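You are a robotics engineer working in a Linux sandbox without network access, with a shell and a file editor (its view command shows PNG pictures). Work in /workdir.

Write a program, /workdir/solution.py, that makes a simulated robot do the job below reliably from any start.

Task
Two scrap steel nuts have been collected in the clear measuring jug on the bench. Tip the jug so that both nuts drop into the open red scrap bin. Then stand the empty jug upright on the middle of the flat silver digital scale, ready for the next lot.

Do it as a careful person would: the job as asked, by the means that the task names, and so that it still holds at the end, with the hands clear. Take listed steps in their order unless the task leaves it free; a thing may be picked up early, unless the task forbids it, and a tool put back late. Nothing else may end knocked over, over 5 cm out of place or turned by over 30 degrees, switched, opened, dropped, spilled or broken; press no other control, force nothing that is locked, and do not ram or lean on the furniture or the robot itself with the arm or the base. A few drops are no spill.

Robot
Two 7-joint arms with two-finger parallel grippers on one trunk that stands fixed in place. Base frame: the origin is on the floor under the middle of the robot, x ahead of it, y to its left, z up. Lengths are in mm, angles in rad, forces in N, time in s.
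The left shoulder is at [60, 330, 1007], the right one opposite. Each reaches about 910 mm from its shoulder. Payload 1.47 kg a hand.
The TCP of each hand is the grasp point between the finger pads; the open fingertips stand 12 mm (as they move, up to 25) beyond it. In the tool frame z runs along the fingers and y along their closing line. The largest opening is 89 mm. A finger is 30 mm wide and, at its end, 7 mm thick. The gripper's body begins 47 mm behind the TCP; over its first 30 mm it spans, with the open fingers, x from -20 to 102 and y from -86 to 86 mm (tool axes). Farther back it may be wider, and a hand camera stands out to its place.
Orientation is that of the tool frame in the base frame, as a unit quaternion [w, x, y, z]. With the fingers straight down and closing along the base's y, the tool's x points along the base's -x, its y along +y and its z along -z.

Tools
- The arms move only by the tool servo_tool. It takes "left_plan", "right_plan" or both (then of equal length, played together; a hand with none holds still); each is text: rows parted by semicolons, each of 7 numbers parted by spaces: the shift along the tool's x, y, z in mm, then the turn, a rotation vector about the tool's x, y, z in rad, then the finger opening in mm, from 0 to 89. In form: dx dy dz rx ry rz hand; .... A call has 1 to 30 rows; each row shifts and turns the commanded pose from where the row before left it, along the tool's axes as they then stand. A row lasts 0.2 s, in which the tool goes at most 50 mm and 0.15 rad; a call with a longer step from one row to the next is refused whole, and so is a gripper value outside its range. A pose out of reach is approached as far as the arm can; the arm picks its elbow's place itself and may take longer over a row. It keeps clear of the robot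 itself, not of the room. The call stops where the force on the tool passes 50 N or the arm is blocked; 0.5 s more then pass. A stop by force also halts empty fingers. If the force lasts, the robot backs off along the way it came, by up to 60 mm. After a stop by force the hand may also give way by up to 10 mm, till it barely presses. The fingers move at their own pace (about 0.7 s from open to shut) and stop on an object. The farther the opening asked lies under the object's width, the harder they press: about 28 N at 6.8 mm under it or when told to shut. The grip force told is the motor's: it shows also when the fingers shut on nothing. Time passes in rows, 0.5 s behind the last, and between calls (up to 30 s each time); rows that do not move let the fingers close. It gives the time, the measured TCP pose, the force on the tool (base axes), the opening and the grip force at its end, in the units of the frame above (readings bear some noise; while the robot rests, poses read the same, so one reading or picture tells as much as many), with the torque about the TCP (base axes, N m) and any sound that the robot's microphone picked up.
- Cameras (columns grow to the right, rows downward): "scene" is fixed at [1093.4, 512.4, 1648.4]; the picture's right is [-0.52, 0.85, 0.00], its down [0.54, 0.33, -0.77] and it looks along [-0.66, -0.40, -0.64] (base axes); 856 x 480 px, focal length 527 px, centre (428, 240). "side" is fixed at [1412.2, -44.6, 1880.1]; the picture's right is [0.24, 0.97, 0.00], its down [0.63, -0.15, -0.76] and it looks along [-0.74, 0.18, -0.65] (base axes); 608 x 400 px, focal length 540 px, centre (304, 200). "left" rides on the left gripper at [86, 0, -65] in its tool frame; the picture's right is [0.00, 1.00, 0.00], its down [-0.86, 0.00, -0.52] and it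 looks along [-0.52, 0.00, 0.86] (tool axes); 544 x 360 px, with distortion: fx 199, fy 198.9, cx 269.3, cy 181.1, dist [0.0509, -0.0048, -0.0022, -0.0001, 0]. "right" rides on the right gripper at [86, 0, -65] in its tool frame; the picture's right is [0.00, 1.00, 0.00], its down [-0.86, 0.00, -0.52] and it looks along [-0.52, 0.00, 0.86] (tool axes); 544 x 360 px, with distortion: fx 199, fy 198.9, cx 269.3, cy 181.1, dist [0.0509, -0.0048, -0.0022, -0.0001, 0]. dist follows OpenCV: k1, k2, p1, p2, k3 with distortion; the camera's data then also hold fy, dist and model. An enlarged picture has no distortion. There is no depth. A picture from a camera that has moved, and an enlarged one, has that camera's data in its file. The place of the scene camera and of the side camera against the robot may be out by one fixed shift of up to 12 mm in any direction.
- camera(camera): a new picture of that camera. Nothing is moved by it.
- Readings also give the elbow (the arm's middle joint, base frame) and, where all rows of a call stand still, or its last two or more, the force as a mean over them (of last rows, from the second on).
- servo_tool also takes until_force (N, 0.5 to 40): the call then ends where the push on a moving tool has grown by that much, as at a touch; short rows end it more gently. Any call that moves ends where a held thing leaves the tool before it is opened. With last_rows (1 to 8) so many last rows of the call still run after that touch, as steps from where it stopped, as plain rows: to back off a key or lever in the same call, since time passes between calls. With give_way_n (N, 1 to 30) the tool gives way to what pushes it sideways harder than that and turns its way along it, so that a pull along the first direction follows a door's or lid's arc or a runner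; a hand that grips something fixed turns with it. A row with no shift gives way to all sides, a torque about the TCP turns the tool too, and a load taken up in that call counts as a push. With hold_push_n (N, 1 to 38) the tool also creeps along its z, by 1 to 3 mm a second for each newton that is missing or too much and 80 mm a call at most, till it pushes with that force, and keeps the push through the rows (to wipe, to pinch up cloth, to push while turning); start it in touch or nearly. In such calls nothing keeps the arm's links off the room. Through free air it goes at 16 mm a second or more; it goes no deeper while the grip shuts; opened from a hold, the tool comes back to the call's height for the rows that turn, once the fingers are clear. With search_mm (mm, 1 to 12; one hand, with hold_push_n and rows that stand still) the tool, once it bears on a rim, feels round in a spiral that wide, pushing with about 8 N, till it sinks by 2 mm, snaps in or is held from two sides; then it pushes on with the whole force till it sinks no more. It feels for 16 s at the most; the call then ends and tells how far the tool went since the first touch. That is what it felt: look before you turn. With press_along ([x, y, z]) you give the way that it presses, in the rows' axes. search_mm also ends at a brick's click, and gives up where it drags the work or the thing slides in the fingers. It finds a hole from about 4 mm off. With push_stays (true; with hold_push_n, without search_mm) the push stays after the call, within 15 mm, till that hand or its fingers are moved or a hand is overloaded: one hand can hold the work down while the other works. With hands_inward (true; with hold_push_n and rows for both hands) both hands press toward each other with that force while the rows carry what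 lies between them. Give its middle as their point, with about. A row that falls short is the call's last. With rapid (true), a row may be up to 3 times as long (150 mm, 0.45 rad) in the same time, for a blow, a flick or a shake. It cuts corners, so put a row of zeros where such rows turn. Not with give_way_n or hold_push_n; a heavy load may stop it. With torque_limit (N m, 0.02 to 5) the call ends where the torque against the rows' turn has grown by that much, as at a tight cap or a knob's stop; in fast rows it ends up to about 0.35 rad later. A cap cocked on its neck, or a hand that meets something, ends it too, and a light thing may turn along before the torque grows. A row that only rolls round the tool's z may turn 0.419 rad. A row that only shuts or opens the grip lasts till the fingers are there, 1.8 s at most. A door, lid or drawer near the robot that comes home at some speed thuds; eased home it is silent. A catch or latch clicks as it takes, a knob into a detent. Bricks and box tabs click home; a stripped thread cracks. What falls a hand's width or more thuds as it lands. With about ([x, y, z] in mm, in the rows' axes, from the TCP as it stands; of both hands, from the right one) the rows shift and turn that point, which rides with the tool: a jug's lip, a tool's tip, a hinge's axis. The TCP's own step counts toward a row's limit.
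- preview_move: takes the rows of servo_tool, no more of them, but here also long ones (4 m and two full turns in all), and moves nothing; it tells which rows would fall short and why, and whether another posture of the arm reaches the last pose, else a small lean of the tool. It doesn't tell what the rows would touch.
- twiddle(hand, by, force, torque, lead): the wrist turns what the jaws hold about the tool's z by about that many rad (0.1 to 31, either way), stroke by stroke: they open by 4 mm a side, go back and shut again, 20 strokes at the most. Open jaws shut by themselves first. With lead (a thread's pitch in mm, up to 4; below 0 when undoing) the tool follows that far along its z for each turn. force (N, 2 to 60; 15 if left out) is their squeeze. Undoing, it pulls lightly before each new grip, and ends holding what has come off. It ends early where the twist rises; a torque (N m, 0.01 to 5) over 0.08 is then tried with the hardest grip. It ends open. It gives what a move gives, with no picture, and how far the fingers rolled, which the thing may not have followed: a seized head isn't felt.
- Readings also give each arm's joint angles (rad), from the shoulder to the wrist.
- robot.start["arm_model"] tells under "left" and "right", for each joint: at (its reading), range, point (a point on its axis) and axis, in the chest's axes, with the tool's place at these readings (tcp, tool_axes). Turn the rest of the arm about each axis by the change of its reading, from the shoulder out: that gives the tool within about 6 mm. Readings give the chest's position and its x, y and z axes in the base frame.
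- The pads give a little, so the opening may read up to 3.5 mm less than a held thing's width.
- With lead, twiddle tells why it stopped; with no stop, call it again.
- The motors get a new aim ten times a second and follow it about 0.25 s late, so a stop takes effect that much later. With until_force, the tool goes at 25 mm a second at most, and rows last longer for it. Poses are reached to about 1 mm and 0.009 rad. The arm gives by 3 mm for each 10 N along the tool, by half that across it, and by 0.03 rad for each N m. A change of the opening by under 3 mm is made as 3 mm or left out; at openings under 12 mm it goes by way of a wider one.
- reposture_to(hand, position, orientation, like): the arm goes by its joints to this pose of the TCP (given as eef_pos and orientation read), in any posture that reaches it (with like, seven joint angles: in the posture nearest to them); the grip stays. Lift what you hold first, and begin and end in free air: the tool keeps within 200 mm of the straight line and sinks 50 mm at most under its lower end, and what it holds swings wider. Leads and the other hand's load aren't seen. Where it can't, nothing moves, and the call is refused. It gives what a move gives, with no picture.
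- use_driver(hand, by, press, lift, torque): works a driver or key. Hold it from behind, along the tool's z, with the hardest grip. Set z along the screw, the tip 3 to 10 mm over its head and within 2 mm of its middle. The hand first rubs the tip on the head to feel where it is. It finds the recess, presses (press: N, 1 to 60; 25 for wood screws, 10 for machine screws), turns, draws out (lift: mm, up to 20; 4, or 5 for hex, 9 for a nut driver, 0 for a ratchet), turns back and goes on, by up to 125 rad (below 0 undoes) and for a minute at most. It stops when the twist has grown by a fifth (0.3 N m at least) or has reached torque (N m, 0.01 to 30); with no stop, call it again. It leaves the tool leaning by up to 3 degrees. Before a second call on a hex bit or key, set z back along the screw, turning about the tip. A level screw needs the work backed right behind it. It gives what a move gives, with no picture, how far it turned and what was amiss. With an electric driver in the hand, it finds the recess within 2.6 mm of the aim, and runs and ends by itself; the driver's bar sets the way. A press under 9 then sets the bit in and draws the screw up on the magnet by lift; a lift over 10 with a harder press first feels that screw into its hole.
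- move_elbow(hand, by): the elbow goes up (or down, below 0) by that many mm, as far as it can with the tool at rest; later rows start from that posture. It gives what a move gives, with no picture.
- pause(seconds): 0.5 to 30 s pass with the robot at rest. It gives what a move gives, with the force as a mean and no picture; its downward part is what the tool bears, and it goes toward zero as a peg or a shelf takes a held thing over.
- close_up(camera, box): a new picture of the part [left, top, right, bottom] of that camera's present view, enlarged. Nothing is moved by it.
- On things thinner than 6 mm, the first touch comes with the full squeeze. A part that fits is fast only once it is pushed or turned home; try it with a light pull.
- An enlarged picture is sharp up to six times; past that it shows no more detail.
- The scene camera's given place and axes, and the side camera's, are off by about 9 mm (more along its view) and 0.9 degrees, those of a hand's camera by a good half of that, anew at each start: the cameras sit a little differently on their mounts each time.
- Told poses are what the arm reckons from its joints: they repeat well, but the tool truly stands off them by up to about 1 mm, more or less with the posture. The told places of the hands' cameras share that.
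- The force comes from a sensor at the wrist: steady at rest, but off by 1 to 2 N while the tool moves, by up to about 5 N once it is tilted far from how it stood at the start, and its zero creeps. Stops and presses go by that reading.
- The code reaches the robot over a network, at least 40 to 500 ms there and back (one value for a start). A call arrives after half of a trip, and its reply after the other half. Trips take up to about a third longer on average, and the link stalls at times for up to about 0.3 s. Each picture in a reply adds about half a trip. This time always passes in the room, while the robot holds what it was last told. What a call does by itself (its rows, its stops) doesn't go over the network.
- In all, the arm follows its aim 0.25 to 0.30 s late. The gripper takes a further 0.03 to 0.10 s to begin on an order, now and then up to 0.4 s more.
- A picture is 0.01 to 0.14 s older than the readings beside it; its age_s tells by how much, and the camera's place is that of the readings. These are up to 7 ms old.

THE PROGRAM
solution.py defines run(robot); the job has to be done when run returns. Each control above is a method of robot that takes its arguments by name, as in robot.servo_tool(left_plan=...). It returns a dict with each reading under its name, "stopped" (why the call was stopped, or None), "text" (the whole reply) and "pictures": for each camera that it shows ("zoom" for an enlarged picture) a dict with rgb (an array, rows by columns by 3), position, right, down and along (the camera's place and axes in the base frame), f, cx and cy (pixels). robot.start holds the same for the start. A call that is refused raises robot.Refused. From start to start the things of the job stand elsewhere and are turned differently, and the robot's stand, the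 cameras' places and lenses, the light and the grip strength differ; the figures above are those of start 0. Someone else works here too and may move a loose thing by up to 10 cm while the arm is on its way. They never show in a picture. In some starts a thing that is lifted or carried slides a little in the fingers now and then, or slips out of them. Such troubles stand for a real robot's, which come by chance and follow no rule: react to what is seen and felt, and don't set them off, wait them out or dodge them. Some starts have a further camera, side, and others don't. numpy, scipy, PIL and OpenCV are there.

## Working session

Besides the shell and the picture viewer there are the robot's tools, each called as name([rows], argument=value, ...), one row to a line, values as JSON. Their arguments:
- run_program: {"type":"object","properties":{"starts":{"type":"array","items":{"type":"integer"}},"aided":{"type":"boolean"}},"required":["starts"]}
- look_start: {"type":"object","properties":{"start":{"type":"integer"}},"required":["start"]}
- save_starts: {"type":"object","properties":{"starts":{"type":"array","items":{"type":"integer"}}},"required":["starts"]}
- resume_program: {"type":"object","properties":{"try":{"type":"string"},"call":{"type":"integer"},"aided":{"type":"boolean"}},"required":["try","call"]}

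Start 0 reads:
clock: 0.0
left_eef_pos: [216.3, 236.1, 1342.1]
left_orientation: [0.0, 0.0, 1.0, 0.0]
left_wrist_force: [0.0, 0.0, 0.0]
left_torque: [0.0, 0.0, 0.0]
left_width: 88.9
left_grip_force: 0.0
left_joint angles: [0.974, -0.475, -0.169, 1.246, -0.11, 2.361, -2.396]
left_elbow: [17.9, 408.0, 1291.1]
right_eef_pos: [387.9, -52.5, 1236.2]
right_orientation: [0.001, -0.001, 1.0, 0.002]
right_wrist_force: [0.0, 0.0, 0.0]
right_torque: [0.0, 0.0, 0.0]
right_width: 88.9
right_grip_force: 0.1
right_joint angles: [1.033, 0.002, -0.332, 1.243, 0.002, 1.894, -2.442]
right_elbow: [100.1, -296.1, 1300.0]
chest position: [-0.0, 0.0, 1007.1]
chest axes: [[1.0, -0.0002, 0.0], [0.0002, 1.0, 0.0], [0.0, 0.0, 1.0]]
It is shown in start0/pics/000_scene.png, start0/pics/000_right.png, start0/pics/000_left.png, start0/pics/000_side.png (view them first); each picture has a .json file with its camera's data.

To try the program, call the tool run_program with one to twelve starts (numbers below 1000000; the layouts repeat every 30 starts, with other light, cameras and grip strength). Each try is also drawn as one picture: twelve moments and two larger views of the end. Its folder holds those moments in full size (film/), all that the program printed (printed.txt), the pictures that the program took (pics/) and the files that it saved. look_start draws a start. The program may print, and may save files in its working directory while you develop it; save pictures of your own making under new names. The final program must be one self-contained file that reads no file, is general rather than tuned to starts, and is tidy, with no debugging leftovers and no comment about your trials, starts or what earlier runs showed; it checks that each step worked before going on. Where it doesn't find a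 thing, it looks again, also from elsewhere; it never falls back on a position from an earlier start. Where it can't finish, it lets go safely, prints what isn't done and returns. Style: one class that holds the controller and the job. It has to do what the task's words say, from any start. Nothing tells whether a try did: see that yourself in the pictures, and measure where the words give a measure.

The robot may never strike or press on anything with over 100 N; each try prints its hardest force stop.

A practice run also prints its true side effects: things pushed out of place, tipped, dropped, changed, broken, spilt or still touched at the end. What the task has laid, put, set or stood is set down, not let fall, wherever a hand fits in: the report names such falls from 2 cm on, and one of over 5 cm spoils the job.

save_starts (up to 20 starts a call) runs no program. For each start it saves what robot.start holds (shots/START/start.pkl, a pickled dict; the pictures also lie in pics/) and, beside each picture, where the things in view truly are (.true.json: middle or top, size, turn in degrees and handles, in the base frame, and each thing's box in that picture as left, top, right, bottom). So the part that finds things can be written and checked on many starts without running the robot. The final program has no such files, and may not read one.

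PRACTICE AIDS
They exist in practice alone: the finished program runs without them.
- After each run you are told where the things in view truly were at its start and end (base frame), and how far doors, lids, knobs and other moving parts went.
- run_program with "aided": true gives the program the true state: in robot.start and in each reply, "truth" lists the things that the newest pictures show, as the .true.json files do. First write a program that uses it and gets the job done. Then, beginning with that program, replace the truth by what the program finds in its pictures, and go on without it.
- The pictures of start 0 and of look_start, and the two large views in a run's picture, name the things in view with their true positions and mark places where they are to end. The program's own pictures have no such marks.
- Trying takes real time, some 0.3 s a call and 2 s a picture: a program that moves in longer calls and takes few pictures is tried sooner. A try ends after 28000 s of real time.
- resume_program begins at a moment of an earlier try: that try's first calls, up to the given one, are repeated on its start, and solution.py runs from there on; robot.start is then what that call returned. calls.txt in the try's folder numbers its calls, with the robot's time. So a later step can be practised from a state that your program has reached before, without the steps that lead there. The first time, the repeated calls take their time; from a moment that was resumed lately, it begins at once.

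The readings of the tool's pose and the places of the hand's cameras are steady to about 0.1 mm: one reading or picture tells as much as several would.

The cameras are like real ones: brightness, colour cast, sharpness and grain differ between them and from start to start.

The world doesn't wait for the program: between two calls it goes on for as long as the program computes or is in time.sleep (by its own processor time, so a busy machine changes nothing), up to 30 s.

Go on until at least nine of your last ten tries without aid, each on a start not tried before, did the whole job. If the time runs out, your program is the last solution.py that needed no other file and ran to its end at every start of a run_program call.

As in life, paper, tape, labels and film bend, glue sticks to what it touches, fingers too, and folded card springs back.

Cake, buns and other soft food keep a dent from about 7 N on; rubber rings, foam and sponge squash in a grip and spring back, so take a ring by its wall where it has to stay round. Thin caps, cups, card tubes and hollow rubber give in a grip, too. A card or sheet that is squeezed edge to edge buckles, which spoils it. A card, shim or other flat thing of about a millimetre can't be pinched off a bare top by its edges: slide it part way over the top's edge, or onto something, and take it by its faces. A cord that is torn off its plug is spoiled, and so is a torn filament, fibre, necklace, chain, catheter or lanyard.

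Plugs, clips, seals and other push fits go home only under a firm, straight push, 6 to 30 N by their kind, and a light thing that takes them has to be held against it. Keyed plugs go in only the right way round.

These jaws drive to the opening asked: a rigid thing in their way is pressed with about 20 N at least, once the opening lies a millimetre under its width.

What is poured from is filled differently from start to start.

```bash
cd /workdir; ls -laR . | head -50; for f in start0/pics/*.json; do echo $f; cat $f; echo; done; nproc; free -g; python3 -c "import cv2, scipy, numpy; print(cv2.__version__, scipy.__version__, numpy.__version__)"; pip list 2>/dev/null
```

```text
.:
total 16
drwxr-xr-x  4 agent agent 4096 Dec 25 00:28 .
drwxr-xr-x 22 root  root  4096 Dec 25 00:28 ..
drwxr-xr-x  2 agent agent 4096 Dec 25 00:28 pics
drwxr-xr-x  3 agent agent 4096 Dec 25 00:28 start0

./pics:
total 8
drwxr-xr-x 2 agent agent 4096 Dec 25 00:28 .
drwxr-xr-x 4 agent agent 4096 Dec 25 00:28 ..

./start0:
total 12
drwxr-xr-x 3 agent agent 4096 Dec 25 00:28 .
drwxr-xr-x 4 agent agent 4096 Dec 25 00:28 ..
drwxr-xr-x 2 agent agent 4096 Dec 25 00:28 pics

./start0/pics:
total 1408
drwxr-xr-x 2 agent agent   4096 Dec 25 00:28 .
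drwxr-xr-x 3 agent agent   4096 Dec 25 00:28 ..
-rw-r--r-- 1 agent agent    271 Jan  1  1970 000_left.json
-rw-r--r-- 1 agent agent 279459 Jan  1  1970 000_left.png
-rw-r--r-- 1 agent agent    271 Jan  1  1970 000_right.json
-rw-r--r-- 1 agent agent 244680 Jan  1  1970 000_right.png
-rw-r--r-- 1 agent agent    197 Jan  1  1970 000_scene.json
-rw-r--r-- 1 agent agent 527921 Jan  1  1970 000_scene.png
-rw-r--r-- 1 agent agent    194 Jan  1  1970 000_side.json
-rw-r--r-- 1 agent agent 357785 Jan  1  1970 000_side.png
start0/pics/000_left.json
{"position": [129.6, 236.0, 1407.4], "right": [0.0015, 1.0, -0.0007], "down": [0.856, -0.0009, 0.517], "along": [0.517, -0.0013, -0.856], "f": 199.0, "cx": 269.3, "cy": 181.1, "fy": 198.9, "dist": [0.0509, -0.0048, -0.0022, -0.0001, 0], "model": "radial", "age_s": 0.034}
start0/pics/000_right.json
{"position": [301.3, -52.7, 1301.0], "right": [-0.0012, 1.0, 0.0019], "down": [0.8553, -0.0, 0.5181], "along": [0.5181, 0.0022, -0.8553], "f": 199.0, "cx": 269.3, "cy": 181.1, "fy": 198.9, "dist": [0.0509, -0.0048, -0.0022, -0.0001, 0], "model": "radial", "age_s": 0.041}
start0/pics/000_scene.json
{"position": [1093.4, 512.4, 1648.4], "right": [-0.5243, 0.8515, 0.0], "down": [0.5414, 0.3333, -0.7719], "along": [-0.6573, -0.4047, -0.6358], "f": 527.2, "cx": 428.0, "cy": 240.0, "age_s": 0.066}
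start0/pics/000_side.json
{"position": [1412.2, -44.6, 1880.1], "right": [0.2373, 0.9714, 0.0], "down": [0.6305, -0.154, -0.7608], "along": [-0.7391, 0.1805, -0.649], "f": 539.7, "cx": 304.0, "cy": 200.0, "age_s": 0.088}
2
               total        used        free      shared  buff/cache   available
Mem:               3           0           3           0           0           3
Swap:              0           0           0
4.12.0 1.16.1 2.3.5
```

View /workdir/start0/pics/000_scene.png

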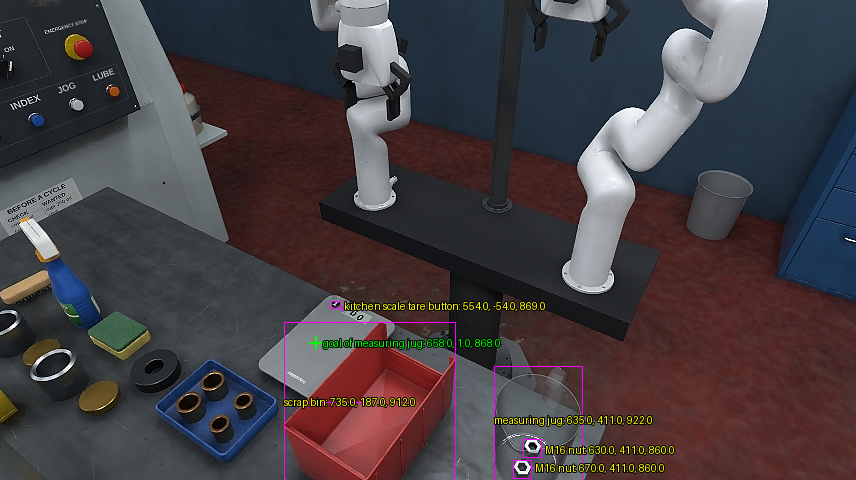

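View /workdir/start0/pics/000_right.png

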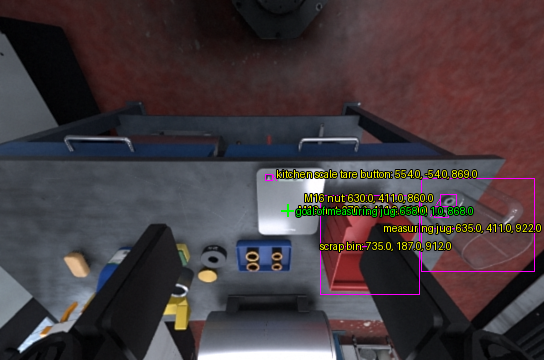

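View /workdir/start0/pics/000_left.png

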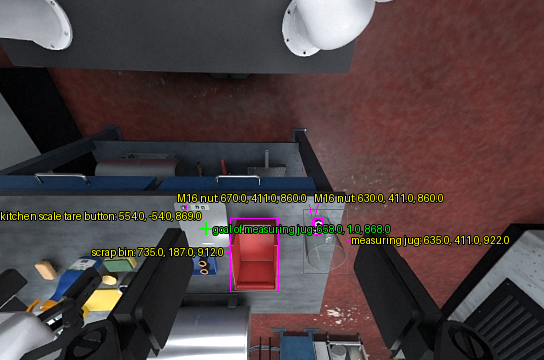

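View /workdir/start0/pics/000_side.png

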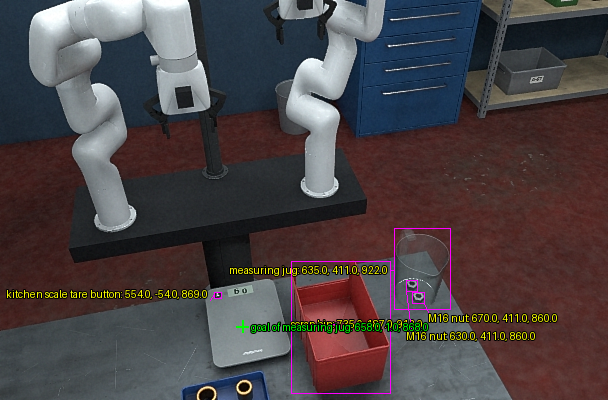

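save_starts(starts=[0,1,2,3,4,5,6,7,8,9,10,11,12,13,14,15,16,17,18,19])

```text
shots/0: start.pkl, pics/000_scene.true.json, pics/000_right.true.json, pics/000_left.true.json, pics/000_side.true.json
shots/1: start.pkl, pics/000_scene.true.json, pics/000_right.true.json, pics/000_left.true.json, pics/000_side.true.json
shots/2: start.pkl, pics/000_scene.true.json, pics/000_right.true.json, pics/000_left.true.json, pics/000_side.true.json
shots/3: start.pkl, pics/000_scene.true.json, pics/000_right.true.json, pics/000_left.true.json, pics/000_side.true.json
shots/4: start.pkl, pics/000_scene.true.json, pics/000_right.true.json, pics/000_left.true.json, pics/000_side.true.json
shots/5: start.pkl, pics/000_scene.true.json, pics/000_right.true.json, pics/000_left.true.json, pics/000_side.true.json
shots/6: start.pkl, pics/000_scene.true.json, pics/000_right.true.json, pics/000_left.true.json, pics/000_side.true.json
shots/7: start.pkl, pics/000_scene.true.json, pics/000_right.true.json, pics/000_left.true.json, pics/000_side.true.json
shots/8: start.pkl, pics/000_scene.true.json, pics/000_right.true.json, pics/000_left.true.json, pics/000_side.true.json
shots/9: start.pkl, pics/000_scene.true.json, pics/000_right.true.json, pics/000_left.true.json, pics/000_side.true.json
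shots/10: start.pkl, pics/000_scene.true.json, pics/000_right.true.json, pics/000_left.true.json
shots/11: start.pkl, pics/000_scene.true.json, pics/000_right.true.json, pics/000_left.true.json, pics/000_side.true.json
shots/12: start.pkl, pics/000_scene.true.json, pics/000_right.true.json, pics/000_left.true.json, pics/000_side.true.json
shots/13: start.pkl, pics/000_scene.true.json, pics/000_right.true.json, pics/000_left.true.json, pics/000_side.true.json
shots/14: start.pkl, pics/000_scene.true.json, pics/000_right.true.json, pics/000_left.true.json, pics/000_side.true.json
shots/15: start.pkl, pics/000_scene.true.json, pics/000_right.true.json, pics/000_left.true.json, pics/000_side.true.json
shots/16: start.pkl, pics/000_scene.true.json, pics/000_right.true.json, pics/000_left.true.json, pics/000_side.true.json
shots/17: start.pkl, pics/000_scene.true.json, pics/000_right.true.json, pics/000_left.true.json, pics/000_side.true.json
shots/18: start.pkl, pics/000_scene.true.json, pics/000_right.true.json, pics/000_left.true.json, pics/000_side.true.json
shots/19: start.pkl, pics/000_scene.true.json, pics/000_right.true.json, pics/000_left.true.json
```

```bash
cd /workdir; ls -R shots/0; cat shots/0/pics/000_scene.true.json; echo; cat shots/0/pics/000_left.true.json; python3 -c "
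import pickle, pprint
d=pickle.load(open('shots/0/start.pkl','rb'))
for k,v in d.items():
    if k=='pictures':
        for c,p in v.items(): print(c,{a:(b if a!='rgb' else b.shape) for a,b in p.items()})
    else: print(k); pprint.pprint(v,width=200)
"
```

```text
shots/0:
pics
start.pkl

shots/0/pics:
000_left.json
000_left.png
000_left.true.json
000_right.json
000_right.png
000_right.true.json
000_scene.json
000_scene.png
000_scene.true.json
000_side.json
000_side.png
000_side.true.json
{"time_s": 0.0, "things": [{"name": "measuring jug", "centre": [635.0, 411.0, 922.0], "size": [173.0, 120.0, 145.0], "yaw": 180.0, "tilt": 0, "foot_top_z": [850.0, 995.0], "handles": [[555.0, 411.0, 930.0]], "box": [494, 366, 582, 480]}, {"name": "scrap bin", "centre": [735.0, 187.0, 912.0], "size": [150.0, 235.0, 125.0], "yaw": -91.0, "tilt": 0, "foot_top_z": [850.0, 975.0], "handles": [[621.0, 188.0, 915.0]], "box": [284, 322, 455, 480]}, {"name": "M16 nut", "centre": [630.0, 411.0, 860.0], "size": [28.0, 24.0, 13.0], "yaw": -90.0, "tilt": 0, "foot_top_z": [854.0, 867.0], "box": [523, 439, 541, 457]}, {"name": "M16 nut", "centre": [670.0, 411.0, 860.0], "size": [28.0, 24.0, 13.0], "yaw": -90.0, "tilt": 0, "foot_top_z": [854.0, 867.0], "box": [513, 460, 531, 478]}, {"name": "kitchen scale pan", "top": [658.0, 1.0, 868.0], "size": [146.0, 140.0], "yaw": -90.0}, {"name": "kitchen scale tare button", "centre": [554.0, -54.0, 869.0], "handles": [[554.0, -54.0, 871.0]], "moves": "slides", "axis": [0.0, 0.0, -1.0], "now": -0.0, "shut_open": [0.0, 2.0], "box": [331, 301, 340, 308]}]}
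{"time_s": 0.0, "things": [{"name": "measuring jug", "centre": [635.0, 411.0, 922.0], "size": [173.0, 120.0, 145.0], "yaw": 180.0, "tilt": 0, "foot_top_z": [850.0, 995.0], "handles": [[555.0, 411.0, 930.0]], "box": [303, 209, 347, 273]}, {"name": "scrap bin", "centre": [735.0, 187.0, 912.0], "size": [150.0, 235.0, 125.0], "yaw": -91.0, "tilt": 0, "foot_top_z": [850.0, 975.0], "handles": [[621.0, 188.0, 915.0]], "box": [230, 218, 278, 291]}, {"name": "M16 nut", "centre": [630.0, 411.0, 860.0], "size": [28.0, 24.0, 13.0], "yaw": -90.0, "tilt": 0, "foot_top_z": [854.0, 867.0], "box": [314, 218, 322, 226]}, {"name": "M16 nut", "centre": [670.0, 411.0, 860.0], "size": [28.0, 24.0, 13.0], "yaw": -90.0, "tilt": 0, "foot_top_z": [854.0, 867.0], "box": [313, 227, 320, 234]}, {"name": "kitchen scale pan", "top": [658.0, 1.0, 868.0], "size": [146.0, 140.0], "yaw": -90.0}, {"name": "kitchen scale tare button", "centre": [554.0, -54.0, 869.0], "handles": [[554.0, -54.0, 871.0]], "moves": "slides", "axis": [0.0, 0.0, -1.0], "now": -0.0, "shut_open": [0.0, 2.0], "box": [181, 205, 186, 209]}]}stopped
None
text
('clock: 0.0\n'
 'left_eef_pos: [216.3, 236.1, 1342.1]\n'
 'left_orientation: [0.0, 0.0, 1.0, 0.0]\n'
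 'left_wrist_force: [0.0, 0.0, 0.0]\n'
 'left_torque: [0.0, 0.0, 0.0]\n'
 'left_width: 88.9\n'
 'left_grip_force: 0.0\n'
 'left_joint angles: [0.974, -0.475, -0.169, 1.246, -0.11, 2.361, -2.396]\n'
 'left_elbow: [17.9, 408.0, 1291.1]\n'
 'right_eef_pos: [387.9, -52.5, 1236.2]\n'
 'right_orientation: [0.001, -0.001, 1.0, 0.002]\n'
 'right_wrist_force: [0.0, 0.0, 0.0]\n'
 'right_torque: [0.0, 0.0, 0.0]\n'
 'right_width: 88.9\n'
 'right_grip_force: 0.1\n'
 'right_joint angles: [1.033, 0.002, -0.332, 1.243, 0.002, 1.894, -2.442]\n'
 'right_elbow: [100.1, -296.1, 1300.0]\n'
 'chest position: [-0.0, 0.0, 1007.1]\n'
 'chest axes: [[1.0, -0.0002, 0.0], [0.0002, 1.0, 0.0], [0.0, 0.0, 1.0]]')
clock
0.0
left_eef_pos
[216.3, 236.1, 1342.1]
left_orientation
[0.0, 0.0, 1.0, 0.0]
left_wrist_force
[0.0, 0.0, 0.0]
left_torque
[0.0, 0.0, 0.0]
left_width
88.9
left_grip_force
0.0
left_joint angles
[0.974, -0.475, -0.169, 1.246, -0.11, 2.361, -2.396]
left_elbow
[17.9, 408.0, 1291.1]
right_eef_pos
[387.9, -52.5, 1236.2]
right_orientation
[0.001, -0.001, 1.0, 0.002]
right_wrist_force
[0.0, 0.0, 0.0]
right_torque
[0.0, 0.0, 0.0]
right_width
88.9
right_grip_force
0.1
right_joint angles
[1.033, 0.002, -0.332, 1.243, 0.002, 1.894, -2.442]
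right_elbow
[100.1, -296.1, 1300.0]
chest position
[-0.0, 0.0, 1007.1]
chest axes
[[1.0, -0.0002, 0.0], [0.0002, 1.0, 0.0], [0.0, 0.0, 1.0]]
scene {'position': array([1093.4,  512.4, 1648.4]), 'right': array([-0.5243,  0.8515,  0.    ]), 'down': array([ 0.5414,  0.3333, -0.7719]), 'along': array([-0.6573, -0.4047, -0.6358]), 'f': 527.2, 'cx': 428.0, 'cy': 240.0, 'age_s': 0.066, 'rgb': (480, 856, 3)}
right {'position': array([ 301.3,  -52.7, 1301. ]), 'right': array([-0.0012,  1.    ,  0.0019]), 'down': array([ 0.8553, -0.    ,  0.5181]), 'along': array([ 0.5181,  0.0022, -0.8553]), 'f': 199.0, 'cx': 269.3, 'cy': 181.1, 'fy': 198.9, 'dist': array([ 0.0509, -0.0048, -0.0022, -0.0001,  0.    ]), 'model': 'radial', 'age_s': 0.041, 'rgb': (360, 544, 3)}
left {'position': array([ 129.6,  236. , 1407.4]), 'right': array([ 1.5e-03,  1.0e+00, -7.0e-04]), 'down': array([ 0.856 , -0.0009,  0.517 ]), 'along': array([ 0.517 , -0.0013, -0.856 ]), 'f': 199.0, 'cx': 269.3, 'cy': 181.1, 'fy': 198.9, 'dist': array([ 0.0509, -0.0048, -0.0022, -0.0001,  0.    ]), 'model': 'radial', 'age_s': 0.034, 'rgb': (360, 544, 3)}
side {'position': array([1412.2,  -44.6, 1880.1]), 'right': array([0.2373, 0.9714, 0.    ]), 'down': array([ 0.6305, -0.154 , -0.7608]), 'along': array([-0.7391,  0.1805, -0.649 ]), 'f': 539.7, 'cx': 304.0, 'cy': 200.0, 'age_s': 0.088, 'rgb': (400, 608, 3)}
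arm_model
{'left': {'at': [0.97354, -0.47438, -0.16877, 1.24564, -0.10943, 2.36178, -2.39686],
          'axis': [[0.0, 0.0, -1.0], [0.8269, 0.5624, 0.0], [0.2569, -0.3778, -0.8895], [0.7311, 0.678, -0.0768], [-0.5169, 0.4768, -0.711], [0.6781, 0.735, 0.0], [0.0001, -0.0001, 1.0]],
          'point': [[60.0, 330.0, 0.0], [60.0, 330.0, 0.0], [-15.3, 440.7, 260.6], [17.9, 407.6, 284.3], [160.4, 287.6, 582.0], [160.4, 287.6, 582.0], [216.2, 236.1, 485.0]],
          'range': [[-3.05433, 3.05433], [-2.02458, 2.05949], [-3.05433, 3.05433], [-0.05236, 3.15905], [-3.05433, 3.05433], [-1.65806, 3.10669], [-3.05433, 3.05433]],
          'slides': [False, False, False, False, False, False, False],
          'tcp': [216.2, 236.1, 335.2],
          'tool_axes': [[-1.0, 0.0004, 0.0001], [0.0004, 1.0, 0.0001], [-0.0001, 0.0001, -1.0]]},
 'right': {'at': [1.03341, 0.00244, -0.33214, 1.24285, 0.00227, 1.89368, -2.44189],
           'axis': [[0.0, 0.0, 1.0], [-0.859, 0.5119, 0.0], [0.0013, 0.0021, 1.0], [-0.6451, 0.7641, -0.0008], [0.7237, 0.6114, 0.32], [-0.6457, 0.7636, 0.0013], [0.0013, 0.0028, -1.0]],
           'point': [[60.0, -330.0, 0.0], [60.0, -330.0, 0.0], [60.4, -329.4, 293.0], [100.5, -295.5, 292.9], [329.4, -102.1, 475.9], [329.4, -102.1, 475.9], [387.5, -52.7, 379.1]],
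           'range': [[-3.05433, 3.05433], [-2.02458, 2.05949], [-3.05433, 3.05433], [-0.05236, 3.15905], [-3.05433, 3.05433], [-1.65806, 3.10669], [-3.05433, 3.05433]],
           'slides': [False, False, False, False, False, False, False],
           'tcp': [387.7, -52.3, 229.3],
           'tool_axes': [[-1.0, -0.0022, -0.0013], [-0.0022, 1.0, 0.0028], [0.0013, 0.0028, -1.0]]}}
```

save_starts(starts=[20,21,22,23,24,25,26,27,28,29,30,31,32,33,34,35,36,37,38,39])

```text
shots/20: start.pkl, pics/000_scene.true.json, pics/000_right.true.json, pics/000_left.true.json, pics/000_side.true.json
shots/21: start.pkl, pics/000_scene.true.json, pics/000_right.true.json, pics/000_left.true.json, pics/000_side.true.json
shots/22: start.pkl, pics/000_scene.true.json, pics/000_right.true.json, pics/000_left.true.json, pics/000_side.true.json
shots/23: start.pkl, pics/000_scene.true.json, pics/000_right.true.json, pics/000_left.true.json, pics/000_side.true.json
shots/24: start.pkl, pics/000_scene.true.json, pics/000_right.true.json, pics/000_left.true.json, pics/000_side.true.json
shots/25: start.pkl, pics/000_scene.true.json, pics/000_right.true.json, pics/000_left.true.json, pics/000_side.true.json
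shots/26: start.pkl, pics/000_scene.true.json, pics/000_right.true.json, pics/000_left.true.json, pics/000_side.true.json
shots/27: start.pkl, pics/000_scene.true.json, pics/000_right.true.json, pics/000_left.true.json, pics/000_side.true.json
shots/28: start.pkl, pics/000_scene.true.json, pics/000_right.true.json, pics/000_left.true.json, pics/000_side.true.json
shots/29: start.pkl, pics/000_scene.true.json, pics/000_right.true.json, pics/000_left.true.json, pics/000_side.true.json
shots/30: start.pkl, pics/000_scene.true.json, pics/000_right.true.json, pics/000_left.true.json, pics/000_side.true.json
shots/31: start.pkl, pics/000_scene.true.json, pics/000_right.true.json, pics/000_left.true.json, pics/000_side.true.json
shots/32: start.pkl, pics/000_scene.true.json, pics/000_right.true.json, pics/000_left.true.json, pics/000_side.true.json
shots/33: start.pkl, pics/000_scene.true.json, pics/000_right.true.json, pics/000_left.true.json, pics/000_side.true.json
shots/34: start.pkl, pics/000_scene.true.json, pics/000_right.true.json, pics/000_left.true.json, pics/000_side.true.json
shots/35: start.pkl, pics/000_scene.true.json, pics/000_right.true.json, pics/000_left.true.json, pics/000_side.true.json
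shots/36: start.pkl, pics/000_scene.true.json, pics/000_right.true.json, pics/000_left.true.json, pics/000_side.true.json
shots/37: start.pkl, pics/000_scene.true.json, pics/000_right.true.json, pics/000_left.true.json, pics/000_side.true.json
shots/38: start.pkl, pics/000_scene.true.json, pics/000_right.true.json, pics/000_left.true.json, pics/000_side.true.json
shots/39: start.pkl, pics/000_scene.true.json, pics/000_right.true.json, pics/000_left.true.json, pics/000_side.true.json
```

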